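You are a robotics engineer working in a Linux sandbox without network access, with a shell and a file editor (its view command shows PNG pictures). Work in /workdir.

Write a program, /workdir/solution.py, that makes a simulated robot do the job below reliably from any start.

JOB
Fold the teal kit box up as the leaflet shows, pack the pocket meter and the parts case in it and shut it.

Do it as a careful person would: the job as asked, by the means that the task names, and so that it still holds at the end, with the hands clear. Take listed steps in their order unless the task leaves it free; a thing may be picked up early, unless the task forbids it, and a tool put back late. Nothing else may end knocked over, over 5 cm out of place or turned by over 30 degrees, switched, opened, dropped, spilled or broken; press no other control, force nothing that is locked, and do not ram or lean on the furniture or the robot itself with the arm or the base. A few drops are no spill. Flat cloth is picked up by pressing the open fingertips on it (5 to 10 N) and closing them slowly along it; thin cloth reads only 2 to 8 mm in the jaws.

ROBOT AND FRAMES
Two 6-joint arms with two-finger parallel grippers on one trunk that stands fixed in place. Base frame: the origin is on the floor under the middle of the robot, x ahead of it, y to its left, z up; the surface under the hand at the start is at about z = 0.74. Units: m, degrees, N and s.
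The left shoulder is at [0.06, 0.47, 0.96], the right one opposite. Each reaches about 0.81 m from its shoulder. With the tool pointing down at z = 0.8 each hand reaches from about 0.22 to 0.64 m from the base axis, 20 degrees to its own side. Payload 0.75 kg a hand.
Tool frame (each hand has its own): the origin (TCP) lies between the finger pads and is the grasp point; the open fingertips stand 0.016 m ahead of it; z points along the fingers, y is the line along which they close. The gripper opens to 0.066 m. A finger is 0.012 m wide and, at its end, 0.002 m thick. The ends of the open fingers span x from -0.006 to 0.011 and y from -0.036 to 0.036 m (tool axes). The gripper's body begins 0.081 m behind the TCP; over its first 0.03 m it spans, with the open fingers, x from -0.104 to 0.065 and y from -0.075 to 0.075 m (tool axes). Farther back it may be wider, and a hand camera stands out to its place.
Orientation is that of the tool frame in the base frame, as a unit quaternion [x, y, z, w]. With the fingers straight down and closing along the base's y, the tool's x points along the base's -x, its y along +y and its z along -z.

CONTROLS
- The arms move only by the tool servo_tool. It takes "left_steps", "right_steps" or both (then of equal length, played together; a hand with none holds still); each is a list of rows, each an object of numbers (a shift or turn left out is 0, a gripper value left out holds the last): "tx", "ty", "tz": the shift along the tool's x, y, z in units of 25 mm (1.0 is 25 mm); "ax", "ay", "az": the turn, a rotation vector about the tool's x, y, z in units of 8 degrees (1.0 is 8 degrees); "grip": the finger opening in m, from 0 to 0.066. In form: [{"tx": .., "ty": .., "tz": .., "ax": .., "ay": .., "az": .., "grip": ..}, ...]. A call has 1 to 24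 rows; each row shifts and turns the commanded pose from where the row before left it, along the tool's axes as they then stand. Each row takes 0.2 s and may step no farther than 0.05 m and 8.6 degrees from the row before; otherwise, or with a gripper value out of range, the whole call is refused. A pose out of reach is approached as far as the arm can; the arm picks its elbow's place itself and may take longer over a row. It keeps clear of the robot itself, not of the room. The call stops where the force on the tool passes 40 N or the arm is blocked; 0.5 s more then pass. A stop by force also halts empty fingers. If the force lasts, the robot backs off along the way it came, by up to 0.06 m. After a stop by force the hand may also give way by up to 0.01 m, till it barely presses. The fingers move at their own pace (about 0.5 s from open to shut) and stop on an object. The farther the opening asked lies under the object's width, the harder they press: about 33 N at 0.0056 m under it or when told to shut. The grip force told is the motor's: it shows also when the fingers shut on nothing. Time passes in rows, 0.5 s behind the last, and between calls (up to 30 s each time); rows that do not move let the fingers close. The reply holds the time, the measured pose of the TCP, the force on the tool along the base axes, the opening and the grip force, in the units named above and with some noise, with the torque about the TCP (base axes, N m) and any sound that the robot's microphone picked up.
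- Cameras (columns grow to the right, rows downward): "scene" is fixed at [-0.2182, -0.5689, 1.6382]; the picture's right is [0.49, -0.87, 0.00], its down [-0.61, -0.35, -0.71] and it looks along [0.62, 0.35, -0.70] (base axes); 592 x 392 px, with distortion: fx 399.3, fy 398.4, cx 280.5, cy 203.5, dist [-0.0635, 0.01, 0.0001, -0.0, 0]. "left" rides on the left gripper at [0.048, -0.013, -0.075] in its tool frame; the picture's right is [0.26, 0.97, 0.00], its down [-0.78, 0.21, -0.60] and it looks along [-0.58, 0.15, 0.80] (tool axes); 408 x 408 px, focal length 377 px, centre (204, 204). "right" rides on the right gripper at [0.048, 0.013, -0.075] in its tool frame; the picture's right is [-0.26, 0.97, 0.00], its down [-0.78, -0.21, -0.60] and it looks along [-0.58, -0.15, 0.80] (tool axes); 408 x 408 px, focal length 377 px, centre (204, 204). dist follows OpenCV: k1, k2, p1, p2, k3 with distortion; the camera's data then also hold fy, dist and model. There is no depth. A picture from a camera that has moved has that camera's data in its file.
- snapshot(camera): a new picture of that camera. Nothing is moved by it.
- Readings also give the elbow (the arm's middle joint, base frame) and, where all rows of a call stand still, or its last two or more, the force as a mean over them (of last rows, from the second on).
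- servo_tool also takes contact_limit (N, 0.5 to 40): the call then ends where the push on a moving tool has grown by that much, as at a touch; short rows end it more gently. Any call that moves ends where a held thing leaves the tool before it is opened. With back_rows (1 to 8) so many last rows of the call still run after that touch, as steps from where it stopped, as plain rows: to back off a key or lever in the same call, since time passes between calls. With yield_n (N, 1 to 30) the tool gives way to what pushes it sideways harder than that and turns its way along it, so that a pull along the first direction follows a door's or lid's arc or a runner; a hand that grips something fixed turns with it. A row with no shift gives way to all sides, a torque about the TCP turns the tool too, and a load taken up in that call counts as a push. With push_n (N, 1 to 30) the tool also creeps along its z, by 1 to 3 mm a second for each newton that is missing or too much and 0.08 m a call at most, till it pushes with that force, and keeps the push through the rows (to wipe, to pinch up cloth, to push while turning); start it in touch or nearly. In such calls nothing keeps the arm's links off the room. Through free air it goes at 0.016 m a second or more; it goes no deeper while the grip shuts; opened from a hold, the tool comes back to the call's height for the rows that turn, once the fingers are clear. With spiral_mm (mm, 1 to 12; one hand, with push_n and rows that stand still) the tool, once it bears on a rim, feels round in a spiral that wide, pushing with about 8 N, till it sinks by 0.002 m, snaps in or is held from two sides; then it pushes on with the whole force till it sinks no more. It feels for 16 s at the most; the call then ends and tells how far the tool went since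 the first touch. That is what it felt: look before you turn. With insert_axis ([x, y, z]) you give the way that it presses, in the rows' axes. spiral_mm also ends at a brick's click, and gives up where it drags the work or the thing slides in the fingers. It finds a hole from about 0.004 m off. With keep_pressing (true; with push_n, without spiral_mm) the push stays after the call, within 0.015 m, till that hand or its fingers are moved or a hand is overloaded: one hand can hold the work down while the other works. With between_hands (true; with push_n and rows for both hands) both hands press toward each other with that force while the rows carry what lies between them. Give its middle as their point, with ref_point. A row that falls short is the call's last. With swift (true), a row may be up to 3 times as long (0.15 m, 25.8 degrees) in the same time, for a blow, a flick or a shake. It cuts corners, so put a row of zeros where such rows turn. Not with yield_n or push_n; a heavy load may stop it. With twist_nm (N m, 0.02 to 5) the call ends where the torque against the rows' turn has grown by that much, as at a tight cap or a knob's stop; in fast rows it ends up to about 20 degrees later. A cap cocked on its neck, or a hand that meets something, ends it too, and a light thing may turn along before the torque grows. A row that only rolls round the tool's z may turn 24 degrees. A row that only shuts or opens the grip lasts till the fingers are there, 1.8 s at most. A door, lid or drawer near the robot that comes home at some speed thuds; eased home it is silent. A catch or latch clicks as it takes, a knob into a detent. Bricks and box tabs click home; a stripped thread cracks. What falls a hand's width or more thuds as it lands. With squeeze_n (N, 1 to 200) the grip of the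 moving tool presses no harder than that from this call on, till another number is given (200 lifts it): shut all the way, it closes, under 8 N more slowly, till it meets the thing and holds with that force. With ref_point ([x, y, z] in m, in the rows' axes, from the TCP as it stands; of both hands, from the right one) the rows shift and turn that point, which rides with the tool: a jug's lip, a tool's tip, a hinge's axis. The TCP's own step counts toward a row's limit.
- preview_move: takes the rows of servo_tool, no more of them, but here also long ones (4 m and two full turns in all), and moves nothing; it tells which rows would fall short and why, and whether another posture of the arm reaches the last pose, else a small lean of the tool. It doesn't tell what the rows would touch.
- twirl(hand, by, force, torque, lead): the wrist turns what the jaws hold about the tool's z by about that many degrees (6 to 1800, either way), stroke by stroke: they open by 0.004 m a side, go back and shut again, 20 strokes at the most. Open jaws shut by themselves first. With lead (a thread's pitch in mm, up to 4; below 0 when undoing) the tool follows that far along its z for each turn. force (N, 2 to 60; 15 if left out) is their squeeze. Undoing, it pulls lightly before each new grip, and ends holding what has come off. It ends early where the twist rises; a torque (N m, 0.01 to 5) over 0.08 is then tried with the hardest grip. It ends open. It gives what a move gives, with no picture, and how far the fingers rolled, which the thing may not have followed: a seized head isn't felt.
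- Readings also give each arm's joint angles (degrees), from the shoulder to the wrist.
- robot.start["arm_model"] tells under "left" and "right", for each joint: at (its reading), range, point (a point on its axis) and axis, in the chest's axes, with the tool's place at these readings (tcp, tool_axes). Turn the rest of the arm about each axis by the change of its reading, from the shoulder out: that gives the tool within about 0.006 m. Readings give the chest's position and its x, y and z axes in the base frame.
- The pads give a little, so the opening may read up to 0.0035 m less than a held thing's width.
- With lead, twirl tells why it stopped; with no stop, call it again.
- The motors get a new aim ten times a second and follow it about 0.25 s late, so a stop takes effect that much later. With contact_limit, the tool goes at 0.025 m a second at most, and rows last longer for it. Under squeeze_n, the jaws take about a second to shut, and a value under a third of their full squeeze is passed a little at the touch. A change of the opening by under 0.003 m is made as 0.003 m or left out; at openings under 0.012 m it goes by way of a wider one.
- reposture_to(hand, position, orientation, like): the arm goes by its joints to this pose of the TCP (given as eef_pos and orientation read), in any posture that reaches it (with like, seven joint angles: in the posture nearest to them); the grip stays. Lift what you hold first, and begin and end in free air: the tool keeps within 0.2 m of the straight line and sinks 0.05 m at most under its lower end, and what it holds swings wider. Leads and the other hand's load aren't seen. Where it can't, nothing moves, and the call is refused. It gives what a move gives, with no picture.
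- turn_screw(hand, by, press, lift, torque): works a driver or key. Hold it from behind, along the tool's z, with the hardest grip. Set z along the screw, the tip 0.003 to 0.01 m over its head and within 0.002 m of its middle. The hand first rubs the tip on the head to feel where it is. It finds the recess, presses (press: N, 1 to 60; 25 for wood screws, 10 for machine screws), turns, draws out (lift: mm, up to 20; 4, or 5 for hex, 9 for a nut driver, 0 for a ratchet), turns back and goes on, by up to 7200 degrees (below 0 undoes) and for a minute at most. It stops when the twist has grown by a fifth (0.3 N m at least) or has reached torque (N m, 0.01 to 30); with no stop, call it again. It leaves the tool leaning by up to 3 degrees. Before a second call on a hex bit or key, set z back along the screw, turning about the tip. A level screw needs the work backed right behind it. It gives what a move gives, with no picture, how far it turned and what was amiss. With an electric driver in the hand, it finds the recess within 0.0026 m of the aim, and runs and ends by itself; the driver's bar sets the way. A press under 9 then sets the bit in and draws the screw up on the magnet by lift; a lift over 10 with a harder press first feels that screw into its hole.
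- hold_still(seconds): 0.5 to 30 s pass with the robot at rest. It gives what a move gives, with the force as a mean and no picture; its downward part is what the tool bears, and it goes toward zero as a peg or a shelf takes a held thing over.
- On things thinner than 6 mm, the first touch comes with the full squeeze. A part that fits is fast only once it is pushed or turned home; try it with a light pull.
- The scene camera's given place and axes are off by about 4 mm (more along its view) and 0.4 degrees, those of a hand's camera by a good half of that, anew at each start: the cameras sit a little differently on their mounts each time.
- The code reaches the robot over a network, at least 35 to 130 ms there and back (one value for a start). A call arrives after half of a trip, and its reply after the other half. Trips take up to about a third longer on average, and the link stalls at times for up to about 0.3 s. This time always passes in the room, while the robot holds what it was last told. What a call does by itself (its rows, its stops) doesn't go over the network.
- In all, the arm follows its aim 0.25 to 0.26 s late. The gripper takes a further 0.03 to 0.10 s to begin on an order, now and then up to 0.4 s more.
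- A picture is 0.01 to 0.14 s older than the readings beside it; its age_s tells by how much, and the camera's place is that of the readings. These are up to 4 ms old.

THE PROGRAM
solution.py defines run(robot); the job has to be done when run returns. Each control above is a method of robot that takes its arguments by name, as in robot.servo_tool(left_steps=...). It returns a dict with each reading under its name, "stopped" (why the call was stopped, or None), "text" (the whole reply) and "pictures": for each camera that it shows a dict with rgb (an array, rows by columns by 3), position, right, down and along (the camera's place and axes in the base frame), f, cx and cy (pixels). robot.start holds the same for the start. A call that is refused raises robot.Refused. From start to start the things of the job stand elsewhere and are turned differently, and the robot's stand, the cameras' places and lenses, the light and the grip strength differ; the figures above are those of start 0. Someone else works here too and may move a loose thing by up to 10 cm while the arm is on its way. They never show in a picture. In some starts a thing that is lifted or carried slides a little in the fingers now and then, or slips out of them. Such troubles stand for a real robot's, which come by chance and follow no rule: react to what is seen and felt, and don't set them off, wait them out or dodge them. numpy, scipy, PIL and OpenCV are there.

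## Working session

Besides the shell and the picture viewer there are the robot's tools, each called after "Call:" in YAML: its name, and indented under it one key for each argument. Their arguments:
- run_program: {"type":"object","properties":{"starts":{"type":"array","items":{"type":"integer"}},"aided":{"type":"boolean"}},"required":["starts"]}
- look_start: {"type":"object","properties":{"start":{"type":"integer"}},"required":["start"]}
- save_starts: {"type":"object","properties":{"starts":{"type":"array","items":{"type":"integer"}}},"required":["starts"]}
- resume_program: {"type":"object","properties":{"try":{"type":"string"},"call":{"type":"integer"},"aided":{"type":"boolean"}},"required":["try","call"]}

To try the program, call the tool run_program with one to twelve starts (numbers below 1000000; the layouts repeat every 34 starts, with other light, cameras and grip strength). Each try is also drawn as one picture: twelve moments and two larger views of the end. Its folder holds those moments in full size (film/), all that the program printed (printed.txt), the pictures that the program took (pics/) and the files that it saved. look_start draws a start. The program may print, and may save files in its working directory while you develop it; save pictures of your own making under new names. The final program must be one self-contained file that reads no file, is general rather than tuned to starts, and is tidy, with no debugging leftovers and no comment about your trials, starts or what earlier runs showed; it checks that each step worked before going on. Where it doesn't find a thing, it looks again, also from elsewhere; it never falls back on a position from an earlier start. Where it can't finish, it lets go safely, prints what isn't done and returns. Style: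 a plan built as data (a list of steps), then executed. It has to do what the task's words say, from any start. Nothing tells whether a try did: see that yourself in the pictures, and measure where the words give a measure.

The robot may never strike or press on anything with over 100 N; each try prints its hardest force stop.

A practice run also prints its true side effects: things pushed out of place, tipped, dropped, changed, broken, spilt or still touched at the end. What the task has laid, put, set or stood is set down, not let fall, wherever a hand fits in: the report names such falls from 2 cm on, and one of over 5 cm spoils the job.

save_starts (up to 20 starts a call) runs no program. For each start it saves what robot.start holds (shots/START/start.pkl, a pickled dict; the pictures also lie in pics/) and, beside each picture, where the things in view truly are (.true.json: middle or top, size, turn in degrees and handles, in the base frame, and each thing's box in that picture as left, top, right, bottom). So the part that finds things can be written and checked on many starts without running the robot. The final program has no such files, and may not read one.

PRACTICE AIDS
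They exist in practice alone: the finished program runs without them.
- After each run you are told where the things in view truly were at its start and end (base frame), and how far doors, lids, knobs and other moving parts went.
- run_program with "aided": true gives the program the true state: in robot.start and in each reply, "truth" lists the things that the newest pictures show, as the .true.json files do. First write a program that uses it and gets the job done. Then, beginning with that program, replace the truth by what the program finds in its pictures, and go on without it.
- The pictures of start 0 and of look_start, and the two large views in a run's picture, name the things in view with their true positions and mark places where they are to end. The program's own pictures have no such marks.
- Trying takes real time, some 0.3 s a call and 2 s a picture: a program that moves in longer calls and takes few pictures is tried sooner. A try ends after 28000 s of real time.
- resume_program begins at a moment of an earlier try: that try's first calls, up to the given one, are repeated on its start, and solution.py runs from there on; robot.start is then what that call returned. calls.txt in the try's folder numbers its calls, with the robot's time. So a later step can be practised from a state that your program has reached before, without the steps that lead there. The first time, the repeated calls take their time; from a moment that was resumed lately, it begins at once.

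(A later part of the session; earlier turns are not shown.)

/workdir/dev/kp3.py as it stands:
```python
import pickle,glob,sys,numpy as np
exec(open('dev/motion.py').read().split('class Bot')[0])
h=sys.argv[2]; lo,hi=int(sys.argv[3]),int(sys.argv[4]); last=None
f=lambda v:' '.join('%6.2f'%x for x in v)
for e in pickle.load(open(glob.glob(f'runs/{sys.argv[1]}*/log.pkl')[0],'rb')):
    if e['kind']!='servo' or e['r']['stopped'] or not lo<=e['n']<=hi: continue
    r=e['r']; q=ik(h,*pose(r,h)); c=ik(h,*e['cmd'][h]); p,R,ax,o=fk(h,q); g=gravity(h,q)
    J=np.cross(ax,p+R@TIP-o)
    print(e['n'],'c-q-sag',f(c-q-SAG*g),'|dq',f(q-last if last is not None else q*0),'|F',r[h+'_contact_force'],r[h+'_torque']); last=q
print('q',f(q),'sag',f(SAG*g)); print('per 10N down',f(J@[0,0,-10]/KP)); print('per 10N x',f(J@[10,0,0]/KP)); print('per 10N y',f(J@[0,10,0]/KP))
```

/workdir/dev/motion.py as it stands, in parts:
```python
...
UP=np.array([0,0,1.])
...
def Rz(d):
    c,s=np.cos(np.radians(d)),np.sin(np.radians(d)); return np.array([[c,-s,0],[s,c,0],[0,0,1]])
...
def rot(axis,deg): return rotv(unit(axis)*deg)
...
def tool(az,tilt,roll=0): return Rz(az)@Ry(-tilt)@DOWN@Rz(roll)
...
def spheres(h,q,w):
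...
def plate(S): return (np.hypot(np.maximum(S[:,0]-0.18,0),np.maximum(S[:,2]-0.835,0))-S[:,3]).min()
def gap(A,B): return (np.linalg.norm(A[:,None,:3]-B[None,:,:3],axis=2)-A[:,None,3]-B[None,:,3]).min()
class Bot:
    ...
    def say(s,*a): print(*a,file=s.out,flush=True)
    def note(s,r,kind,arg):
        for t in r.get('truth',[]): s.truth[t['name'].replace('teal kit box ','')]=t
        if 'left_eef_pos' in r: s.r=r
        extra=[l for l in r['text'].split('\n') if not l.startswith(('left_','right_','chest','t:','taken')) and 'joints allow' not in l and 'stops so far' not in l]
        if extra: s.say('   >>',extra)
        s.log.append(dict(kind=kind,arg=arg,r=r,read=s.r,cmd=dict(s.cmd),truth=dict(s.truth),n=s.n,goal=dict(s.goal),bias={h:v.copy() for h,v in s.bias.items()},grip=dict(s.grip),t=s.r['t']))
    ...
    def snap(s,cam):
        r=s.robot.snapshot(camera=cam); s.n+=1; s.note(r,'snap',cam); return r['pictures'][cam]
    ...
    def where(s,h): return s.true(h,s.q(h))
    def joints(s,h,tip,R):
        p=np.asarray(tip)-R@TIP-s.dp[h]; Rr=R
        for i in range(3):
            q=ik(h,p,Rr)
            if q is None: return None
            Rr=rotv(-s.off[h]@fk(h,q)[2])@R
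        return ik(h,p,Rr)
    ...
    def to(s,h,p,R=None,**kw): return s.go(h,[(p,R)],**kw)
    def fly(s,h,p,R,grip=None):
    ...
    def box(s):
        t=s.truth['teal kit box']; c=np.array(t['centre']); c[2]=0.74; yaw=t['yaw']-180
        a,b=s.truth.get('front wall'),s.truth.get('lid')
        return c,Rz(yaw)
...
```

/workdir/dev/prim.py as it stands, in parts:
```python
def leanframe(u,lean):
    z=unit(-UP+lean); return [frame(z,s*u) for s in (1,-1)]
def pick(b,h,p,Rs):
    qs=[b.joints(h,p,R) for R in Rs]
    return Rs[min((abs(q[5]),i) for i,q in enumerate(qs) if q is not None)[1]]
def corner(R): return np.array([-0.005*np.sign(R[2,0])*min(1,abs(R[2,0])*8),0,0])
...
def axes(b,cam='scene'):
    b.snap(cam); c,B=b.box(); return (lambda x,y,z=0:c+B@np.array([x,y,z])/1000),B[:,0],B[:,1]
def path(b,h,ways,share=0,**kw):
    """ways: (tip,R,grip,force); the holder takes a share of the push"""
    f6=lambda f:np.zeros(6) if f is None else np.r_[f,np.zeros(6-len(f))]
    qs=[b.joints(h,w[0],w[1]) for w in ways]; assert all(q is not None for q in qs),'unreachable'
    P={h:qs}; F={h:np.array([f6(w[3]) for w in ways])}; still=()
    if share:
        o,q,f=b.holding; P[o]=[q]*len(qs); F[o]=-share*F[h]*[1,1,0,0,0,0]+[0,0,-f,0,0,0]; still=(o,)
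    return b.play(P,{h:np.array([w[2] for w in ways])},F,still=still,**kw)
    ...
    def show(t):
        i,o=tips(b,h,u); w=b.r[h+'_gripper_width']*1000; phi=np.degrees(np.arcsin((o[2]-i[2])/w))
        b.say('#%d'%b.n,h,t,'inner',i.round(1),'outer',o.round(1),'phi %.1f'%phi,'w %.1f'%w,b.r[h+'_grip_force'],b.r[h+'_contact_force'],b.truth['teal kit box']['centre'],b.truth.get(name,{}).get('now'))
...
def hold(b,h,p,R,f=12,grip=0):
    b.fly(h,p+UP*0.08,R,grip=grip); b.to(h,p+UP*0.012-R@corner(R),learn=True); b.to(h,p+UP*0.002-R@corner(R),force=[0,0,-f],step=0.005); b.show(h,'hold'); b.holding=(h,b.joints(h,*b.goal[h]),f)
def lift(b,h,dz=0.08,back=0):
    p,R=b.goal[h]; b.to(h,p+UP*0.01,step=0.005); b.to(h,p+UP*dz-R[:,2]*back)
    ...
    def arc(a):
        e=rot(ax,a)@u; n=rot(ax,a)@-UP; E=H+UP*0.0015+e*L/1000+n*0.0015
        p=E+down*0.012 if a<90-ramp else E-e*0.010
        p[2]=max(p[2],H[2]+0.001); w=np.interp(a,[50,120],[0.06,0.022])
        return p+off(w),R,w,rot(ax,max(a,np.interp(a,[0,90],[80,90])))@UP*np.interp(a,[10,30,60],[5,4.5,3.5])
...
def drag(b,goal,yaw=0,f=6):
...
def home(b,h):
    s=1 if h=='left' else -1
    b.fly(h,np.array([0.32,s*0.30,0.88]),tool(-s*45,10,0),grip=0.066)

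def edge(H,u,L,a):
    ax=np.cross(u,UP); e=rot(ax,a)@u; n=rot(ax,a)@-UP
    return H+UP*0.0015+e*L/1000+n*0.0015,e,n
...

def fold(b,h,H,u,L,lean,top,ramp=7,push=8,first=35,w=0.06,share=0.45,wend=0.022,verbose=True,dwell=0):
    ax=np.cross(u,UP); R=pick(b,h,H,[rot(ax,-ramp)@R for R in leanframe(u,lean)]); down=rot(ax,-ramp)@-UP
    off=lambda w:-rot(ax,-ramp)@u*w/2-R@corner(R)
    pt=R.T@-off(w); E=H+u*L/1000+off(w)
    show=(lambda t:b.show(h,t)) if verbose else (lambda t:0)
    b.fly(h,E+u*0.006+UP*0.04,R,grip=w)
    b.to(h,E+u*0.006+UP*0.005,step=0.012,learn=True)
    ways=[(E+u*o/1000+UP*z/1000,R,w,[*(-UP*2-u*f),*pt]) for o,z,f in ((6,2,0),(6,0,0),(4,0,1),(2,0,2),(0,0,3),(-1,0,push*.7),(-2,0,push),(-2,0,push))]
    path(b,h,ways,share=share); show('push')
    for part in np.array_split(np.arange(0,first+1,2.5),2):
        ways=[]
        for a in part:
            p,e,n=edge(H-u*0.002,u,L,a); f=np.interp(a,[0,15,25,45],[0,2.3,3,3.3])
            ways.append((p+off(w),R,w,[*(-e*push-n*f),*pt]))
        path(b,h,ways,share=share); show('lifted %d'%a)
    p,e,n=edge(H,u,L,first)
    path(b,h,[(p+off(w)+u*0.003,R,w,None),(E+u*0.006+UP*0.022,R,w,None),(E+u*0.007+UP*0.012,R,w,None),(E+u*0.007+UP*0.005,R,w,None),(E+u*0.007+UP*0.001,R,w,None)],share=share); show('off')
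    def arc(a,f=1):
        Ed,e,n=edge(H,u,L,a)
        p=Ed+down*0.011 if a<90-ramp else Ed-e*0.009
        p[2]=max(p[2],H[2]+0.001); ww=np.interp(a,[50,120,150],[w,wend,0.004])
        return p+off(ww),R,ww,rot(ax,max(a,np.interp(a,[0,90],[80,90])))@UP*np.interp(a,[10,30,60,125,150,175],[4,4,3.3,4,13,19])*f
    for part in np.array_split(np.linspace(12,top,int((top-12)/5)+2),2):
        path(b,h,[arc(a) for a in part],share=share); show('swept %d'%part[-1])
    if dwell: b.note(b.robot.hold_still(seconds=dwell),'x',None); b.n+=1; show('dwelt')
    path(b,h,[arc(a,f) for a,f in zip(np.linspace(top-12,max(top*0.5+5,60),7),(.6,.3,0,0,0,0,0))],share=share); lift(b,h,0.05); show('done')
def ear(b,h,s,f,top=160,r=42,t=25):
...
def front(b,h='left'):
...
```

```bash
cd /workdir; ./o | cut -c1-220 | grep -v 'hold\|dragged' | sed 's/| box/|/; s/, 0.74.\]/]/'; tail -3 runs/037*/printed.txt
```

```text
== /workdir/runs/037_start0
#26 push l tip [-108.0 10.8 6.8] err [-0.1 -1.5 1.3] 1.4d F [-12.7 0.7 1.8] w62.0 | [0.397, 0.046] 179.0 0 
#27 lifted 17 l tip [-105.9 10.3 17.2] err [1.4 -1.1 -3.1] 1.2d F [-13.8 -1.9 -11.8] w62.0 | [0.398, 0.045] 178.0 0 rs=13
#28 lifted 35 l tip [-99.7 10.3 34.1] err [2.5 -1.1 0.3] 1.6d F [-15.8 4.9 -7.1] w62.0 | [0.399, 0.045] 178.0 0 rs=34
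#29 off l tip [-118.8 10.3 7.0] err [0.3 -0.9 0.5] 0.2d F [-6.5 8.0 6.1] w60.1 | [0.399, 0.045] 178.0 0 rs=12
#30 swept 91 l tip [-71.0 10.9 47.9] err [4.1 -1.1 2.3] 1.0d F [-12.9 10.1 4.2] w38.6 | [0.399, 0.045] 178.0 0 rs=90
#31 swept 175 l tip [-46.6 12.2 18.8] err [5.7 -0.1 10.3] 1.0d F [-5.3 6.0 27.6] w4.3 | [0.4, 0.045] 178.0 0 rbe=-76 rfe=-76 rs=161
#34 done l tip [-74.8 10.2 98.3] err [0.6 -1.7 2.7] 0.4d F [-1.0 2.2 -8.2] w37.1 | [0.4, 0.045] 178.0 0 rbe=-36 rfe=-36 rs=82
#57 push l tip [102.3 9.7 7.9] err [-2.6 0.4 2.4] 1.2d F [16.2 -2.9 -3.2] w62.4 | [0.362, 0.041] -180.0 0 ls=5 rbe=-36 rfe=-34 rs=82
#58 lifted 17 l tip [98.5 9.2 25.8] err [-5.7 1.6 5.5] 1.6d F [14.7 -1.2 -5.4] w62.0 | [0.361, 0.041] -179.0 0 ls=27 rbe=-36 rfe=-34 rs=82
#59 lifted 35 l tip [66.1 -0.7 28.5] err [-29.9 -8.4 -5.3] 4.6d F [13.5 -11.9 -7.5] w60.1 | [0.363, 0.041] -179.0 0 ls=8 rbe=-36 rfe=-34 rs=82
#60 off l tip [116.4 8.6 7.4] err [3.4 0.2 0.9] 0.4d F [-16.4 15.0 5.4] w60.1 | [0.363, 0.04] -179.0 0 ls=8 rbe=-36 rfe=-34 rs=82
#61 swept 91 l tip [63.8 6.9 46.0] err [-5.2 -2.3 0.4] 1.0d F [20.2 -14.6 -6.9] w38.2 | [0.363, 0.04] -179.0 0 ls=94 rbe=-36 rfe=-34 rs=82
   >> ['stopped in row 13 (right hand): the force on the tool passed its limit at 40 N (the readings are from after the stop); the commanded pose is now the measured one']
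#62 swept 175 l tip [45.1 8.2 30.1] err [0.0 0.0 0.0] 0.0d F [3.2 -1.3 2.3] w3.5 | [0.362, 0.04] -179.0 0 lbe=-20 lfe=-20 ls=143 rbe=-36 rfe=-34 rs=82
#63 dwelt l tip [47.6 8.4 33.1] err [1.6 0.2 3.0] 0.4d F [3.4 -0.8 1.0] w3.5 | [0.361, 0.04] -179.0 0 lbe=-12 lfe=-12 ls=139 rbe=-36 rfe=-34 rs=82
#66 done l tip [68.9 8.6 95.0] err [-1.5 -0.5 -0.6] 0.8d F [-1.1 1.7 -8.5] w37.1 | [0.361, 0.04] -179.0 0 lbe=-6 lfe=-6 ls=83 rbe=-36 rfe=-34 rs=82
#79 beside r tip [-134.7 -117.4 28.7] err [-1.7 0.6 -1.3] 0.5d F [2.4 4.0 5.3] w0.0 | [0.363, 0.038] -179.0 0 lbe=-6 lfe=-6 ls=83 rbe=-36 rfe=-34 rs=82
   >> ['stopped in row 11 (right hand): the force on the tool passed its limit at 40 N (the readings are from after the stop); the commanded pose is now the measured one']
#80 ear 65 r tip [-93.6 -115.5 32.4] err [0.0 0.0 0.0] 0.0d F [3.1 5.6 4.0] w58.1 | [0.372, 0.044] -177.0 3 bw=-15 fw=3 lbe=-6 lfe=-6 ls=83 ld=12 rbe=32 rfe=-34 rs=115
   >> ['stopped in row 3 (right hand): the force on the tool passed its limit at 40 N (the readings are from after the stop); the commanded pose is now the measured one']
#81 ear 165 r tip [-96.8 -112.7 33.0] err [0.0 0.0 0.0] 0.0d F [4.4 6.4 3.0] w63.6 | [0.378, 0.051] -176.0 3 bw=-15 fw=3 lbe=-6 lfe=-6 ls=82 ld=12 rbe=34 rfe=-34 rs=114
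#82 pinched r tip [-98.6 -90.7 28.1] err [5.9 -16.5 -1.9] 2.1d F [-5.9 -23.9 5.8] w13.3 | [0.385, 0.063] -179.0 0 lbe=-6 lfe=-6 ls=82 rbe=13 rfe=-34 rs=95
#83 up r tip [-97.4 -77.5 77.7] err [1.0 -3.6 -2.3] 0.4d F [-0.8 -2.8 -8.9] w40.2 | [0.385, 0.063] -179.0 0 fw=1 lbe=-6 lfe=-6 ls=82 rbe=5 rfe=-34 rs=83
#87 beside r tip [131.9 -118.5 26.5] err [-0.1 -1.5 -3.5] 0.3d F [5.6 4.7 5.0] w0.0 | [0.385, 0.062] -179.0 0 fw=1 lbe=-6 lfe=-6 ls=82 rbe=5 rfe=-34 rs=82
#88 ear 65 r tip [99.1 -106.4 32.7] err [12.8 -4.0 7.9] 1.1d F [-9.9 -23.0 6.3] w57.7 | [0.384, 0.061] -180.0 1 bw=-6 fw=2 lbe=13 lfe=-6 ls=121 ld=5 rbe=4 rfe=-34 rs=84
#89 ear 165 r tip [90.0 -48.5 34.4] err [5.1 -2.3 4.4] 0.8d F [-20.2 -22.8 2.8] w13.3 | [0.382, 0.061] 180.0 0 fw=1 lfe=-6 ls=105 rbe=4 rfe=-34 rs=82
#90 pinched r tip [88.7 -46.5 35.0] err [3.7 -0.4 5.0] 0.5d F [13.8 13.1 1.0] w13.3 | [0.382, 0.061] 180.0 0 fw=1 lfe=-6 ls=106 rbe=4 rfe=-34 rs=82
#91 up r tip [82.3 -42.3 85.3] err [1.7 1.3 5.3] 0.5d F [-1.2 -3.3 -7.9] w40.6 | [0.381, 0.06] 179.0 0 fw=1 lfe=-6 ls=83 rbe=4 rfe=-34 rs=82
#101 beside l tip [-132.2 119.0 29.4] err [-0.2 1.0 -0.6] 0.5d F [1.6 -3.6 5.7] w0.0 | [0.38, 0.06] 179.0 0 lfe=-6 ls=83 rbe=4 rfe=-34 rs=82
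   >> ['stopped in row 11 (left hand): the force on the tool passed its limit at 40 N (the readings are from after the stop); the commanded pose is now the measured one']
#102 ear 65 l tip [-94.3 119.3 29.4] err [0.0 0.0 0.0] 0.0d F [3.5 -2.2 -2.0] w58.5 | [0.393, 0.049] 177.0 3 bw=3 fw=-13 iw=4 lfe=-6 ls=66 rbe=-4 rfe=21 rs=124 wt=6
   >> ['stopped in row 3 (left hand): the force on the tool passed its limit at 40 N (the readings are from after the stop); the commanded pose is now the measured one']
#103 ear 165 l tip [-98.5 117.0 28.9] err [0.0 0.0 0.0] 0.0d F [2.8 -2.5 4.0] w62.4 | [0.395, 0.045] 176.0 3 bw=3 fw=-12 iw=4 lfe=-6 ls=66 rbe=-4 rfe=19 rs=125 wt=5
   >> ['stopped in row 3 (right hand): the force on the tool passed its limit at 40 N (the readings are from after the stop); the commanded pose is now the measured one']
#104 pinched l tip [-73.9 121.0 25.1] err [0.0 0.0 0.0] 0.0d F [-0.5 -5.0 -0.6] w13.7 | [0.392, 0.021] -171.0 2 bw=2 fw=-10 iw=4 lfe=-6 ls=66 rbe=-4 rfe=20 rs=118 wt=3
   >> ['stopped in row 5 (left hand): the force on the tool passed its limit at 40 N (the readings are from after the stop); the commanded pose is now the measured one']
#105 up l tip [-89.4 122.4 41.6] err [0.0 0.0 0.0] 0.0d F [-3.7 6.3 2.2] w40.2 | [0.399, 0.02, 0.752] -173.0 5 bw=3 fw=-5 iw=1 lfe=-6 ls=66 ld=2 rbe=-4 rfe=11 rs=119
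#109 beside l tip [84.4 143.0 29.7] err [-0.9 -0.9 -0.3] 0.4d F [3.2 -3.5 4.8] w0.0 | [0.423, 0.014] 177.0 0 bw=-1 lfe=-6 ls=67 rbe=-4 rfe=5 rs=82
#110 ear 65 l tip [39.0 115.1 26.2] err [-2.6 -7.5 1.3] 0.4d F [-13.2 10.6 3.2] w58.5 | [0.421, 0.015] 177.0 0 lfe=-6 ls=67 rbe=-4 rfe=4 rs=82
#111 ear 165 l tip [51.1 64.2 30.9] err [-0.0 -0.7 0.9] 0.2d F [-15.7 12.9 3.0] w13.7 | [0.419, 0.017] 177.0 0 lfe=-6 ls=67 rbe=-4 rfe=4 rs=82
#112 pinched l tip [51.4 63.7 30.7] err [0.3 -1.2 0.6] 0.1d F [-0.4 0.7 -2.0] w13.7 | [0.419, 0.017] 177.0 0 lfe=-6 ls=67 rbe=-4 rfe=4 rs=82
#113 up l tip [46.4 63.6 82.8] err [1.2 0.1 2.8] 0.1d F [-1.6 1.7 -8.1] w39.8 | [0.419, 0.017] 177.0 0 lfe=-6 ls=67 rbe=-4 rfe=4 rs=82
#125 push l tip [-0.7 158.2 6.4] err [2.1 0.5 0.1] 1.2d F [5.3 7.6 1.2] w61.2 | [0.417, 0.018] 177.0 0 lfe=-6 ls=67 rbe=-4 rfe=4 rs=82
#126 lifted 21 l tip [-1.7 143.9 43.4] err [1.0 -6.2 0.8] 1.1d F [0.1 5.4 -11.9] w60.5 | [0.417, 0.018] 177.0 0 iw=34 lfe=-6 ls=67 rbe=-4 rfe=6 rs=65 wt=14
#127 lifted 45 l tip [-6.5 116.3 71.4] err [-4.3 -7.6 -3.0] 0.9d F [-13.1 9.1 0.5] w59.7 | [0.417, 0.018] 177.0 0 iw=11 lfe=-6 ls=67 rbe=-4 rfe=4 rs=64 wt=-1
#128 off l tip [-2.6 181.3 55.6] err [0.6 1.6 -0.6] 0.6d F [3.3 -3.0 4.9] w59.7 | [0.417, 0.018] 177.0 0 iw=11 lfe=-6 ls=67 rbe=-4 rfe=4 rs=64 wt=-1
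   tight fly -10
#131 beside l tip [2.9 205.1 3.7] err [2.9 0.1 0.7] 0.3d F [-9.8 1.3 9.9] w0.0 | [0.417, 0.018] 177.0 0 iw=11 lfe=-6 ls=67 rbe=-4 rfe=4 rs=64 wt=-1
#132 upright l tip [-1.5 91.9 73.0] err [-0.4 -3.1 2.1] 1.2d F [-10.8 7.1 4.2] w48.4 | [0.418, 0.017] 177.0 0 iw=12 lfe=-6 ls=67 rbe=-4 rfe=4 rs=64
#133 level l tip [-3.4 75.1 32.5] err [-2.3 3.1 -8.1] 1.2d F [-11.8 5.2 6.7] w48.4 | [0.418, 0.017] 177.0 0 iw=12 lfe=-6 ls=67 rbe=-4 rfe=4 rs=64
#136 rolled 140 l tip [-3.9 76.2 23.5] err [-2.8 2.0 -4.5] 1.0d F [-12.7 10.5 4.0] w27.3 | [0.418, 0.017] 177.0 0 iw=12 lfe=-6 ls=67 rbe=-4 rfe=4 rs=64
#139 rolled 180 l tip [-1.3 85.5 22.1] err [-0.3 2.9 -0.3] 0.6d F [-13.3 14.4 2.7] w8.6 | [0.418, 0.017] 177.0 0 iw=12 lfe=-6 ls=67 rbe=-4 rfe=4 rs=64
#142 pinched l tip [-1.4 84.3 22.3] err [-0.3 1.7 -0.1] 0.2d F [4.9 -5.2 -2.5] w5.1 | [0.418, 0.017] 177.0 0 iw=12 lfe=-6 ls=67 rbe=-4 rfe=4 rs=64
#143 in l tip [-10.1 66.3 21.8] err [-9.1 -13.3 -0.6] 2.0d F [-8.6 10.1 3.4] w5.1 | [0.418, 0.017] 177.0 0 iw=12 lfe=-6 ls=67 rbe=-4 rfe=4 rs=64
#146 open l tip [-1.3 82.2 19.4] err [-0.3 -0.4 -3.0] 0.2d F [12.4 -11.8 -3.7] w30.0 | [0.418, 0.017] 177.0 0 iw=12 lfe=-6 ls=67 rbe=-4 rfe=4 rs=64
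#149 up l tip [-1.5 83.5 94.7] err [-0.4 0.9 2.3] 0.5d F [-1.0 2.7 -8.9] w30.0 | [0.418, 0.017] 177.0 0 iw=12 lfe=-6 ls=67 rbe=-4 rfe=4 rs=64
```

```bash
cd /workdir; python3 - <<'EOF'
s=open('dev/prim.py').read()
s=s.replace("""    if dwell: b.note(b.robot.hold_still(seconds=dwell),'x',None); b.n+=1; show('dwelt')
""","""    for k,t in enumerate(dwell):
        if k: path(b,h,[arc(a) for a in np.linspace(top*0.5+5,top,7)],share=share)
        wait(b,t); show('dwelt %d'%t)
        if k<len(dwell)-1: path(b,h,[arc(a,f) for a,f in zip(np.linspace(top-12,top*0.5+5,7),(.6,.3,0,0,0,0,0))],share=share); show('rest')
""").replace("dwell=0):","dwell=()):")
s+='''
def wait(b,t):
    while t>0: b.note(b.robot.hold_still(seconds=min(t,30)),'x',None); b.n+=1; t-=30
def margin(b,h,poses,w=0.03):
    o='left' if h=='right' else 'right'; other=spheres(o,b.q(o),b.grip[o]); m=1
    for p,R in poses:
        q=b.joints(h,p,R)
        if q is None: return -1
        S=spheres(h,q,w); m=min(m,gap(S,other)-0.01,plate(S),(165-abs(q[5]))/1000)
    return m
def ear3(b,h,s,f,top=150,r=38,dwell=0):
    c,B=b.box(); W=lambda x,y,z:c+B@np.array([s*x,f*y,z])/1000; X,Y=B[:,0],B[:,1]
    def at(ph,R0,z=27):
        sn,cs=np.sin(np.radians(ph)),np.cos(np.radians(ph))
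        return W(87.5-r*sn,83.3+r*cs,z),Rz(s*f*ph)@R0
    def score(R0):
        ps=[at(a,R0) for a in range(0,top+1,5)]; qs=[b.joints(h,*p) for p in ps]
        if any(q is None for q in qs) or np.abs(np.diff([q[5] for q in qs])).max()>90: return -1
        return margin(b,h,ps)
    R0=max(leanframe(X,0*Y),key=score); b.say('margin',[round(score(R)*1000) for R in leanframe(X,0*Y)])
    t,R=at(0,R0)
    b.fly(h,t+UP*0.05,R,grip=0.036); b.to(h,t,learn=True); b.show(h,'astride')
    path(b,h,[(t,R,0.0,None)]*3); b.show(h,'gripped')
    for part in np.array_split(np.linspace(0,top,top//8+2)[1:],2):
        path(b,h,[(*at(a,R0),0.0,Rz(s*f*a)@X*-s*2.5) for a in part],share=0.4); b.show(h,'ear %d'%part[-1])
    wait(b,dwell)
    path(b,h,[(*at(a,R0),0.0,None) for a in np.linspace(top,90,(top-90)//8+2)[1:]],share=0.4)
    path(b,h,[(*at(90,R0,z),0.03,None) for z in (27,27,27,35,50,65,80)],share=0.4); b.show(h,'up')
'''
open('dev/prim.py','w').write(s)
EOF
cat > dev/exp.py <<'EOF'
def body(b):
    for s in (-1,1):
        W,X,Y=axes(b)
        if s>0:
            drag(b,np.array([0.358,0.0,0.74]),0); home(b,'left'); W,X,Y=axes(b)
        hold(b,'right',W(-s*25,-8),tool(85,45,0),17)
        W,X,Y=axes(b)
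        fold(b,'left',W(s*86.5,15),s*X,48.9,-Y*0.4,138,dwell=(5,10,20,30) if s<0 else (30,))
        lift(b,'right',0.07)
    W,X,Y=axes(b); home(b,'left')
    for h,o,f in (('right','left',-1),('left','right',1)):
        home(b,h)
        hold(b,o,W(0,-45*f),tool(80*f,38,0),14)
        for s in (-1,1):
            W,X,Y=axes(b)
            ear3(b,h,s,f,dwell=0 if s<0 else 5)
        lift(b,o,0.09)
    home(b,'left'); W,X,Y=axes(b)
    hold(b,'right',W(0,-30),tool(88,40,0),18)
    front(b)
EOF
./mk; cat > o <<'EOF'
#!/bin/bash
d=$(ls -d /workdir/runs/*_start* | sort | tail -1); n=$(basename $d | cut -d_ -f1)
for x in /workdir/runs/${n}_*; do echo "== $x"; cat $x/out.txt | sed 's/| box/|/; s/, 0.74.\]/]/; s/ (the readings are from.*//' | cut -c1-200; tail -4 $x/printed.txt; done; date
EOF
```

```text
(no output)
```

Call:
resume_program:
  try: "031_start0"
  call: 18
  aided: true

```text
start 0: the program ran to its end; ended at 242 s after 73 calls; force stops 1, the hardest at 40 N; side effects: kit box is still touched; picture: runs/038_start0/film.png
truly, at the start (base frame, m): teal kit box middle [0.414, -0.004, 0.742], turned 169.0 degrees; pocket meter middle [0.435, 0.295, 0.748], turned 27.0 degrees; teal kit box inside top [0.413, -0.005, 0.743], turned 169.0 degrees; parts case middle [0.573, -0.283, 0.748], turned -154.0 degrees; teal kit box right front ear middle [0.326, 0.128, 0.742], turned to 0.0 degrees (shut 90.0, open 0.0); teal kit box wall top middle [0.44, 0.133, 0.742], turned to 0.0 degrees (shut 90.0, open 0.0); teal kit box inner wall middle [0.445, 0.16, 0.742], turned to 0.0 degrees (shut 90.0, open 0.0); teal kit box front wall middle [0.434, 0.106, 0.742], turned to 0.0 degrees (shut 90.0, open 0.0); teal kit box right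 side middle [0.304, 0.017, 0.742], turned to -0.0 degrees (shut 90.0, open 0.0); teal kit box left front ear middle [0.544, 0.086, 0.742], turned to 0.0 degrees (shut 90.0, open 0.0); teal kit box right back ear middle [0.284, -0.092, 0.742], turned to -0.0 degrees (shut 90.0, open 0.0); teal kit box left side middle [0.523, -0.025, 0.742], turned to -0.0 degrees (shut 90.0, open 0.0); parts holder middle [0.58, -0.86, 0.75], turned -90.0 degrees; teal kit box back wall middle [0.393, -0.113, 0.742], turned to -0.1 degrees (shut 90.0, open 0.0); orange pulley middle [0.351, 0.475, 0.762], turned 180.0 degrees; box leaflet middle [0.68, 0.042, 0.873], turned -101.0 degrees
truly, at the end (base frame, m): teal kit box middle [0.367, 0.003, 0.741], turned -180.0 degrees; pocket meter middle [0.435, 0.295, 0.748], turned 27.0 degrees; parts case middle [0.573, -0.283, 0.748], turned -154.0 degrees; teal kit box front wall middle [0.366, 0.115, 0.742], turned to 0.1 degrees (shut 90.0, open 0.0); teal kit box back wall middle [0.368, -0.108, 0.741], turned to 0.0 degrees (shut 90.0, open 0.0); teal kit box right back ear middle [0.257, -0.108, 0.742], turned to 0.1 degrees (shut 90.0, open 0.0); teal kit box wall top middle [0.366, 0.142, 0.742], turned to 0.3 degrees (shut 90.0, open 0.0); teal kit box right side middle [0.256, 0.002, 0.742], turned to 0.1 degrees (shut 90.0, open 0.0); teal kit box inner wall middle [0.366, 0.17, 0.742], turned to 0.2 degrees (shut 90.0, open 0.0); teal kit box left side middle [0.478, 0.004, 0.742], turned to 0.0 degrees (shut 90.0, open 0.0); teal kit box left front ear middle [0.477, 0.116, 0.742], turned to 0.3 degrees (shut 90.0, open 0.0); teal kit box right front ear middle [0.255, 0.115, 0.742], turned to 0.2 degrees (shut 90.0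, open 0.0); teal kit box lid middle [0.369, -0.214, 0.741], turned to -0.0 degrees (shut 90.0, open 0.0); teal kit box right lid wing middle [0.268, -0.218, 0.742], turned to 0.2 degrees (shut 90.0, open 0.0); teal kit box left back ear middle [0.479, -0.107, 0.742], turned to 0.1 degrees (shut 90.0, open 0.0); teal kit box left lid wing middle [0.47, -0.217, 0.742], turned to 0.1 degrees (shut 90.0, open 0.0)
truly, parts that move: teal kit box right front ear turns from 90 (shut) to 0 (open) degrees: 0 at the start, 0 to 0.3 on the way, 0.2 at the end; teal kit box wall top turns from 90 (shut) to 0 (open) degrees: 0 at the start, -0.1 to 0.4 on the way, 0.3 at the end; teal kit box inner wall turns from 90 (shut) to 0 (open) degrees: 0 at the start, 0 to 0.2 on the way, 0.2 at the end; teal kit box front wall turns from 90 (shut) to 0 (open) degrees: 0 at the start, -0.1 to 0.7 on the way, 0.1 at the end; teal kit box right side turns from 90 (shut) to 0 (open) degrees: -0 at the start, -0 to 12.2 on the way, 0.1 at the end; teal kit box left front ear turns from 90 (shut) to 0 (open) degrees: 0 at the start, 0 to 0.4 on the way, 0.3 at the end; teal kit box right back ear turns from 90 (shut) to 0 (open) degrees: -0 at the start, -0 to 0.1 on the way, 0.1 at the end; teal kit box left side turns from 90 (shut) to 0 (open) degrees: -0 at the start, -0 to 1 on the way, 0 at the end
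```

```bash
cd /workdir; ./o | grep -v 'hold\|dragged\|lifted\|push\| off '
```

```text
== /workdir/runs/038_start0
#30 swept 75 l tip [-75.0 11.4 47.6] err [9.8 -0.3 5.5] 1.6d F [-6.6 6.1 -1.7] w46.0 | [0.401, 0.045] 178.0 0 
#31 swept 138 l tip [-49.4 17.3 27.8] err [10.4 6.1 -4.1] 1.0d F [-7.9 8.1 6.1] w10.9 | [0.4, 0.046] 178.0 0 
#32 dwelt 5 l tip [-47.9 16.4 28.3] err [11.8 5.2 -3.5] 1.1d F [-5.5 5.5 5.5] w10.9 | [0.4, 0.046] 178.0 0 
#33 rest l tip [-84.9 9.8 42.5] err [-0.7 -1.0 0.6] 0.8d F [9.6 -10.3 -6.7] w47.2 | [0.4, 0.046] 178.0 0 
#35 dwelt 10 l tip [-47.2 17.1 27.4] err [12.5 5.9 -4.5] 1.2d F [-3.7 3.9 4.6] w11.3 | [0.4, 0.046] 178.0 0 
#36 rest l tip [-84.7 9.8 42.7] err [-0.5 -0.9 0.8] 0.6d F [9.4 -11.1 -7.6] w47.2 | [0.4, 0.046] 178.0 0 
#38 dwelt 20 l tip [-45.6 16.7 26.5] err [13.1 5.5 -5.3] 1.3d F [-3.1 2.2 2.4] w10.9 | [0.399, 0.046] 178.0 0 
#39 rest l tip [-83.0 11.7 42.4] err [0.2 0.9 0.6] 0.7d F [8.9 -11.8 -7.0] w46.8 | [0.399, 0.046] 178.0 0 
#41 dwelt 30 l tip [-46.0 17.5 25.8] err [12.8 6.3 -6.1] 1.1d F [-1.3 2.3 1.9] w10.9 | [0.399, 0.046] 178.0 0 
#44 done l tip [-82.7 10.7 93.1] err [0.5 -0.1 1.2] 0.5d F [-0.9 1.7 -8.7] w47.2 | [0.399, 0.046] 178.0 0 
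   >> ['stopped in row 8 (left hand): the force on the tool passed its limit at 40 N
#71 swept 75 l tip [63.1 1.9 38.6] err [-13.5 -6.2 -3.5] 1.9d F [12.2 -12.6 -6.1] w46.0 | [0.366, 0.004] -180.0 0 
#72 swept 138 l tip [28.4 8.4 13.4] err [-24.3 -0.0 -18.4] 4.2d F [3.2 -2.3 4.5] w10.9 | [0.366, 0.004] -180.0 0 
#73 dwelt 30 l tip [23.6 10.1 7.0] err [-28.1 1.7 -24.8] 5.0d F [-1.5 3.4 2.6] w10.9 | [0.367, 0.004] -180.0 0 
#76 done l tip [75.1 7.5 88.3] err [-1.1 -0.5 -3.5] 0.2d F [2.0 -1.4 -7.8] w47.2 | [0.367, 0.004] -180.0 0 
margin [-37, -1000]
#89 astride r tip [-88.2 -122.9 25.8] err [-1.7 -1.6 -1.2] 0.3d F [1.4 3.1 5.4] w35.9 | [0.367, 0.003] -180.0 0 
#90 gripped r tip [-87.8 -121.2 26.2] err [-1.3 0.1 -0.8] 0.3d F [-3.9 -4.3 -2.6] w0.0 | [0.367, 0.003] -180.0 0 
#91 ear 78 r tip [-49.4 -84.6 27.6] err [-0.2 6.0 0.6] 1.2d F [-9.5 -14.2 2.2] w0.0 | [0.367, 0.003] -180.0 0 
   hands near -26
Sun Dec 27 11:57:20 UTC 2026
```

```bash
cd /workdir; ./o | grep 'hold\|dragged\|lifted\|push\| off \|stopped'; python3 dev/kp3.py 038 left 24 29;  python3 dev/kp3.py 038 left 64 69; python3 dev/kp3.py 037 left 24 29; python3 dev/kp3.py 037 left 56 59
```

```text
#22 hold r tip [23.3 -7.3 4.7] err [-2.0 -2.8 -0.8] 1.3d F [-11.5 -13.5 25.8] w0.0 | [0.393, 0.048] 179.0 0 
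#26 push l tip [-108.0 11.5 6.4] err [-0.1 -0.8 0.9] 1.1d F [-12.2 2.2 2.4] w62.0 | [0.397, 0.046] 179.0 0 
#27 lifted 17 l tip [-106.8 11.9 17.1] err [3.5 0.6 -3.2] 1.6d F [-13.2 1.5 -14.0] w62.0 | [0.401, 0.045] 178.0 0 rs=12
#28 lifted 35 l tip [-83.8 13.7 38.7] err [20.4 2.3 4.8] 3.4d F [-2.1 1.9 -10.3] w60.1 | [0.401, 0.045] 178.0 0 
#29 off l tip [-121.4 10.4 6.5] err [-0.3 -0.8 0.0] 0.3d F [-6.7 9.0 7.1] w60.1 | [0.401, 0.045] 178.0 0 
#50 hold l tip [1.3 108.2 4.8] err [-0.2 1.3 1.5] 0.2d F [-0.7 1.4 15.3] w65.9 | [0.4, 0.046] 178.0 0 
#53 hold r tip [-0.1 -196.9 3.5] err [-1.4 -2.1 0.2] 0.5d F [-2.6 -3.0 14.6] w65.9 | [0.4, 0.046] 178.0 0 
#54 dragged l tip [-5.2 104.7 4.8] err [2.1 2.0 0.5] 0.2d F [-5.0 13.8 10.9] w65.9 | [0.366, 0.003] 179.0 0 
#54 dragged r tip [-4.3 -200.8 3.9] err [-2.2 -2.0 -0.4] 0.9d F [10.2 9.7 -2.2] w65.9 | [0.366, 0.003] 179.0 0 
#63 hold r tip [-24.9 -7.6 6.4] err [0.9 -2.2 0.8] 1.6d F [-5.3 -9.6 26.5] w0.0 | [0.366, 0.003] 179.0 0 
   >> ['stopped in row 8 (left hand): the force on the tool passed its limit at 40 N
#67 push l tip [105.0 8.5 8.9] err [0.0 0.0 0.0] 0.0d F [-17.8 16.6 1.7] w60.1 | [0.365, 0.004] 180.0 0 ls=1
#68 lifted 17 l tip [71.7 -2.1 12.2] err [-30.5 -10.7 -8.1] 4.5d F [17.4 -17.1 -8.6] w60.1 | [0.366, 0.003] 180.0 0 
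#69 lifted 35 l tip [65.0 -1.1 22.7] err [-31.0 -9.8 -11.1] 4.6d F [22.3 -21.2 -7.0] w60.1 | [0.366, 0.003] 180.0 0 
#70 off l tip [110.0 7.0 3.1] err [-2.0 -0.4 -3.4] 0.7d F [-21.4 19.9 6.4] w60.1 | [0.367, 0.004] 180.0 0 
#86 hold l tip [-1.9 43.7 3.6] err [-1.6 1.6 -1.5] 0.5d F [-6.8 7.4 20.0] w0.0 | [0.368, 0.003] -180.0 0 
24 c-q-sag  -0.24   1.25  -0.56  -0.25  -0.45   0.30 |dq  -0.00   0.00   0.00  -0.00   0.00   0.00 |F [-5.6, 9.9, 4.7] [0.36, 0.22, -0.09]
25 c-q-sag   0.22   1.13  -0.39  -1.35  -0.35   1.46 |dq   0.04   5.29  -0.19  -3.89  -5.14   4.16 |F [-6.6, 9.8, 6.5] [0.3, 0.24, -0.14]
26 c-q-sag   1.77   0.07  -0.31   0.22  -1.69   0.53 |dq   0.85   1.02  -0.97  -1.86  -0.14   3.71 |F [-12.2, 2.4, 2.4] [0.58, 0.77, -0.15]
27 c-q-sag   1.83  -2.03  -1.14   0.54  -0.35  -0.09 |dq   0.40  -1.51  -0.01   2.89   0.93  -2.38 |F [-13.1, 2.0, -14.0] [-0.24, 0.05, 0.04]
28 c-q-sag   0.26  -1.06  -0.76   0.35   1.01  -0.10 |dq   2.26  -2.16  -1.15   2.09   1.27  -0.93 |F [-2.0, 2.0, -10.3] [-0.25, -0.25, 0.11]
29 c-q-sag  -0.04   1.11  -0.29  -0.17  -0.58   0.51 |dq  -3.56   3.16   2.14  -5.57  -2.44   1.75 |F [-6.4, 9.2, 7.1] [0.29, 0.23, -0.12]
q -59.54  31.17 111.79 -19.46  16.01  48.78 sag   0.00  -1.25  -0.29  -0.06  -0.13  -0.03
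per 10N down   0.00   1.08   0.60   0.28   1.05  -0.02
per 10N x   2.05  -0.25  -0.52   1.08  -2.42   0.20
per 10N y   1.10   0.43   0.88   1.06   2.02   0.00
65 c-q-sag  -0.16   1.23  -0.16  -0.28   0.00   0.14 |dq  -0.00   0.00   0.00  -0.00   0.00   0.00 |F [-22.4, 20.1, 2.1] [-0.12, -0.32, 0.15]
66 c-q-sag  -0.02   1.25  -0.13   0.01  -0.38  -0.02 |dq   0.04   3.15   0.45  -0.92  -3.64   1.77 |F [-15.6, 14.1, 4.9] [0.31, 0.21, -0.13]
68 c-q-sag   0.00  -2.14   0.73  -0.47   0.04  -0.08 |dq  -2.62  -2.76   5.52  -1.76   0.62  -0.75 |F [17.4, -17.1, -8.6] [-0.04, -0.3, 0.01]
69 c-q-sag  -0.00  -2.04   0.61  -0.25  -0.11   0.15 |dq  -0.39  -2.55   3.03  -0.01  -0.45  -0.72 |F [22.3, -21.2, -7.0] [0.3, 0.18, -0.21]
q -44.56  59.70  48.84 -21.95  67.10  50.16 sag   0.00  -1.76  -0.42  -0.28  -0.03   0.05
per 10N down   0.00   1.38   0.71   1.72   0.14   0.04
per 10N x   2.34  -0.33  -0.49   2.85  -2.67   0.20
per 10N y   1.86   0.32   0.49   3.72   1.97   0.00
24 c-q-sag  -0.34   1.22  -0.70   0.84  -0.04  -0.71 |dq  -0.00   0.00   0.00  -0.00   0.00   0.00 |F [-5.7, 9.8, 4.8] [0.35, 0.22, -0.09]
25 c-q-sag  -0.07   1.08  -0.43   0.01  -0.40  -0.30 |dq  -0.01   5.30  -0.38  -3.52  -4.44   4.34 |F [-6.3, 10.1, 6.4] [0.29, 0.23, -0.14]
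26 c-q-sag   1.90   0.14  -0.58   0.47  -1.03   0.16 |dq   0.63   0.89  -0.70  -0.89  -1.06   2.31 |F [-12.7, 0.9, 1.8] [0.44, 0.78, -0.08]
27 c-q-sag   2.06  -2.11  -0.93   0.70  -0.84   0.23 |dq   0.32  -1.33  -0.54   2.48   2.04  -2.46 |F [-13.9, -1.4, -11.8] [0.11, 0.24, -0.12]
28 c-q-sag   1.89  -1.30  -0.96   1.54  -0.72  -0.54 |dq   0.87  -2.02  -0.75   1.06   2.49  -0.18 |F [-15.6, 5.4, -7.1] [-0.19, 0.25, 0.05]
29 c-q-sag   0.10   1.11  -0.26  -1.05  -0.53   0.95 |dq  -2.10   2.88   1.92  -2.52  -4.13  -0.32 |F [-6.2, 8.2, 6.1] [0.32, 0.23, -0.12]
q -59.70  31.12 111.67 -17.59  16.04  47.14 sag   0.00  -1.25  -0.29  -0.06  -0.13  -0.03
per 10N down   0.00   1.08   0.60   0.25   1.08  -0.02
per 10N x   2.05  -0.25  -0.52   1.12  -2.34   0.20
per 10N y   1.10   0.43   0.88   1.03   2.10   0.00
56 c-q-sag  -0.02   1.37  -0.33   0.06  -0.46   0.05 |dq  -0.00   0.00   0.00  -0.00   0.00   0.00 |F [-17.9, 14.4, 4.4] [0.25, 0.28, -0.15]
57 c-q-sag  -1.83   0.72   0.58  -0.69   1.56  -0.83 |dq  -0.34  -1.12   3.22  -1.24  -1.12   0.56 |F [16.2, -2.9, -3.2] [-0.19, -0.82, 0.08]
58 c-q-sag  -2.19  -0.41   0.55  -0.42   1.40  -0.88 |dq  -0.18  -2.49   1.25   0.28   1.58  -0.58 |F [14.7, -0.9, -5.4] [-0.38, -0.68, 0.14]
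59 c-q-sag  -0.21  -1.16   0.30   0.28   0.02  -0.60 |dq  -2.39  -1.43   2.44  -0.96   1.22  -1.00 |F [13.7, -11.7, -7.5] [-0.05, -0.03, 0.02]
q -41.58  51.86  63.57 -23.92  61.56  56.17 sag   0.00  -1.67  -0.40  -0.28  -0.02   0.05
per 10N down   0.00   1.30   0.67   1.69   0.03   0.04
per 10N x   2.14  -0.34  -0.58   2.31  -2.86   0.20
per 10N y   1.85   0.30   0.51   3.81   1.69   0.00
```

```bash
cd /workdir; ./res 009 4; python3 - <<'EOF'
s=open('dev/prim.py').read()
s+='''
def carry(b,h,name,goal,yaw,z=0.0):
    b.snap('scene'); t=b.truth[name]; c=np.array(t['centre']); c[2]=t['foot_top_z'][0]
    u=Rz(t['yaw'])[:,0]; R=pick(b,h,c,leanframe(u,0*u))
    b.fly(h,c+UP*0.07,R,grip=0.066); b.to(h,c+UP*0.004,learn=True); b.show(h,'at '+name)
    path(b,h,[(c+UP*0.004,R,0.046,None)]*4); b.show(h,'gripped')
    b.to(h,c+UP*0.08); g=np.array([*goal,0.74+z]); R=pick(b,h,g,leanframe(Rz(yaw)[:,0],0*u))
    b.fly(h,g+UP*0.08,R); b.to(h,g+UP*0.01,learn=True); b.to(h,g+UP*0.003,step=0.004); b.show(h,'down')
    path(b,h,[(g+UP*0.003,R,0.066,None)]*3); b.to(h,g+UP*0.08)
def prise(b,h,H,u,L,ramp=3,push=7,first=42,w=0.06,share=0.5,stiff=1,curl=0,lean=np.zeros(3),tries=3):
    ax=np.cross(u,UP); R=pick(b,h,H,[rot(ax,-ramp)@R for R in leanframe(u,lean)])
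    off=-rot(ax,-ramp)@u*w/2-R@corner(R)
    pt=R.T@-off; E=H+u*L/1000+off
    b.fly(h,E+u*0.007+UP*0.04,R,grip=w)
    for k in range(tries):
        b.to(h,E+u*0.007+UP*0.005,step=0.012,learn=True)
        path(b,h,[(E+u*o/1000+UP*z/1000,R,w,[*(-UP*2-u*f),*pt]) for o,z,f in ((7,2,0),(7,0,0),(5,-.5,1),(3,-1,2),(1,-1.5,3),(0,-2,4),(-1,-2.5,5))],share=share); b.show(h,'touch')
        P=b.where(h)[0]; H1=P-off-u*L/1000
        ways=[(P-u*0.0005*i-UP*0.0005*i,R,w,[*(-UP*2-u*push),*pt]) for i in (1,2)]
        for a in np.linspace(0,first,15)[1:]:
            p,e,n=edge(H1-u*0.001,u,L-curl*a*a/300,a); f=np.interp(a,[0,15,25,45],[0,2.3,2.8,3])*stiff
            if curl: e=rot(ax,a*0.5)@e; n=rot(ax,a*0.5)@n
            ways.append((p+off,R,w,[*(-e*push-n*f),*pt]))
        path(b,h,ways,share=share); b.show(h,'lifted')
        slip=(b.goal[h][0]-b.where(h)[0])@u>0.011
        p=ways[-1][0]; E=E+u*((P-E)@u)
        path(b,h,[(p+u*0.006,R,w,None),(E+u*0.008+UP*(p-E)[2],R,w,None),(E+u*0.01+UP*0.025,R,w,None)],share=share); b.show(h,'slipped' if slip else 'off')
        if not slip: return True
    raise SystemExit
def swing(b,h,H,u,L,top,lean=np.zeros(3),ramp=7,w=0.05,share=0.45,dwell=(),th0=15):
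    ax=np.cross(u,UP); R=pick(b,h,H,[rot(ax,-ramp)@R for R in leanframe(u,lean)]); down=rot(ax,-ramp)@-UP
    off=lambda w:-rot(ax,-ramp)@u*w/2-R@corner(R)
    def arc(a,f=1):
        Ed,e,n=edge(H,u,L,a)
        p=Ed+down*0.012 if a<90-ramp else Ed-e*0.011
        p[2]=max(p[2],H[2]+0.003); ww=np.interp(a,[50,120,150],[w,0.022,0.004])
        return p+off(ww),R,ww,rot(ax,max(a,np.interp(a,[0,90],[80,90])))@UP*np.interp(a,[10,30,60,125,150,175],[2,3,3,3,10,16])*f
    b.to(h,H+u*(L+7)/1000+off(w)+UP*0.003,R,step=0.008,grip=w,learn=True)
    path(b,h,[arc(a) for a in np.linspace(th0,top,int((top-th0)/6)+2)],share=share); b.show(h,'swept')
    back=[arc(a,f) for a,f in zip(np.linspace(top-12,top*0.5+5,7),(.6,.3,0,0,0,0,0))]
    for k,t in enumerate(dwell):
        if k: path(b,h,[arc(a) for a in np.linspace(top*0.5+5,top,7)],share=share)
        wait(b,t); b.show(h,'dwelt %d'%t)
        if k<len(dwell)-1: path(b,h,back,share=share); b.show(h,'rest')
    path(b,h,back,share=share); lift(b,h,0.05); b.show(h,'done')
'''
open('dev/prim.py','w').write(s)
EOF
cat > dev/exp.py <<'EOF'
def body(b):
    carry(b,'left','pocket meter',(0.52,0.37),0)
    for s in (-1,1):
        W,X,Y=axes(b)
        drag(b,np.array([0.388 if s<0 else 0.356,0.10,0.74]),2 if s<0 else 0); home(b,'left'); W,X,Y=axes(b)
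        hold(b,'right',W(-s*20,-15),tool(80,45,0),20)
        W,X,Y=axes(b)
        prise(b,'left',W(s*86.5,50),s*X,48.9)
        W,X,Y=axes(b)
        swing(b,'left',W(s*86.5,50),s*X,48.9,138,dwell=(5,10,20,30) if s<0 else (30,))
        lift(b,'right',0.07)
    W,X,Y=axes(b); drag(b,np.array([0.365,-0.005,0.74]),0); home(b,'left'); W,X,Y=axes(b); b.show('left')
EOF
./mk
```

```text
/workdir/runs/009_start0 3.8 snap
```

Call:
resume_program:
  try: "009_start0"
  call: 4
  aided: true

```text
start 0: the program ran to its end; ended at 267 s after 106 calls; force stops 0; side effects: none; picture: runs/039_start0/film.png
truly, at the start (base frame, m): teal kit box middle [0.414, -0.004, 0.742], turned 169.0 degrees; pocket meter middle [0.435, 0.295, 0.748], turned 27.0 degrees; teal kit box inside top [0.413, -0.005, 0.743], turned 169.0 degrees; parts case middle [0.573, -0.283, 0.748], turned -154.0 degrees; teal kit box right front ear middle [0.326, 0.128, 0.742], turned to 0.0 degrees (shut 90.0, open 0.0); teal kit box wall top middle [0.44, 0.133, 0.742], turned to 0.0 degrees (shut 90.0, open 0.0); teal kit box inner wall middle [0.445, 0.16, 0.742], turned to 0.0 degrees (shut 90.0, open 0.0); teal kit box front wall middle [0.434, 0.106, 0.742], turned to 0.0 degrees (shut 90.0, open 0.0); teal kit box right side middle [0.304, 0.017, 0.742], turned to -0.0 degrees (shut 90.0, open 0.0); teal kit box left front ear middle [0.544, 0.086, 0.742], turned to 0.0 degrees (shut 90.0, open 0.0); teal kit box right back ear middle [0.284, -0.092, 0.742], turned to -0.0 degrees (shut 90.0, open 0.0); teal kit box left side middle [0.523, -0.025, 0.742], turned to -0.0 degrees (shut 90.0, open 0.0); parts holder middle [0.58, -0.86, 0.75], turned -90.0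 degrees; teal kit box back wall middle [0.393, -0.113, 0.742], turned to -0.1 degrees (shut 90.0, open 0.0); orange pulley middle [0.351, 0.475, 0.762], turned 180.0 degrees; box leaflet middle [0.68, 0.042, 0.873], turned -101.0 degrees
truly, at the end (base frame, m): teal kit box middle [0.37, -0.003, 0.742], turned -180.0 degrees; pocket meter middle [0.521, 0.368, 0.748], turned -1.0 degrees; teal kit box inside top [0.37, -0.004, 0.743], turned -180.0 degrees; parts case middle [0.573, -0.283, 0.748], turned -154.0 degrees; teal kit box lid middle [0.371, -0.22, 0.741], turned to 0.0 degrees (shut 90.0, open 0.0); teal kit box back wall middle [0.37, -0.114, 0.742], turned to -0.0 degrees (shut 90.0, open 0.0); teal kit box right lid wing middle [0.27, -0.224, 0.742], turned to 0.3 degrees (shut 90.0, open 0.0); teal kit box left lid wing middle [0.472, -0.223, 0.742], turned to 0.1 degrees (shut 90.0, open 0.0); teal kit box right back ear middle [0.277, -0.113, 0.766], turned to -10.8 degrees (shut 90.0, open 0.0); teal kit box lid flap middle [0.371, -0.321, 0.742], turned to 0.2 degrees (shut 90.0, open 0.0); teal kit box left back ear middle [0.465, -0.112, 0.766], turned to -15.4 degrees (shut 90.0, open 0.0); teal kit box inner wall middle [0.369, 0.164, 0.742], turned to 0.3 degrees (shut 90.0, open 0.0); orange pulley middle [0.351, 0.475, 0.762], turned 180.0 degrees; teal kit box wall top middle [0.369, 0.136, 0.742], turned to 0.5 degrees (shut 90.0, open 0.0); teal kit box right side middle [0.281, -0.003, 0.766], turned to 85.9 degrees (shut 90.0, open 0.0); teal kit box left side middle [0.457, -0.002, 0.766], turned to 87.9 degrees (shut 90.0, open 0.0)
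truly, parts that move: teal kit box right front ear turns from 90 (shut) to 0 (open) degrees: 0 at the start, -24.8 to 0.1 on the way, -10.8 at the end; teal kit box wall top turns from 90 (shut) to 0 (open) degrees: 0 at the start, -0.3 to 0.5 on the way, 0.5 at the end; teal kit box inner wall turns from 90 (shut) to 0 (open) degrees: 0 at the start, 0 to 0.4 on the way, 0.3 at the end; teal kit box front wall turns from 90 (shut) to 0 (open) degrees: 0 at the start, -0.1 to 0.7 on the way, -0 at the end; teal kit box right side turns from 90 (shut) to 0 (open) degrees: -0 at the start, -0 to 145 on the way, 85.9 at the end; teal kit box left front ear turns from 90 (shut) to 0 (open) degrees: 0 at the start, -32.7 to 0.4 on the way, -15.4 at the end; teal kit box right back ear turns from 90 (shut) to 0 (open) degrees: -0 at the start, -24.7 to 0.1 on the way, -10.8 at the end; teal kit box left side turns from 90 (shut) to 0 (open) degrees: -0 at the start, -0 to 147.8 on the way, 87.9 at the end
```

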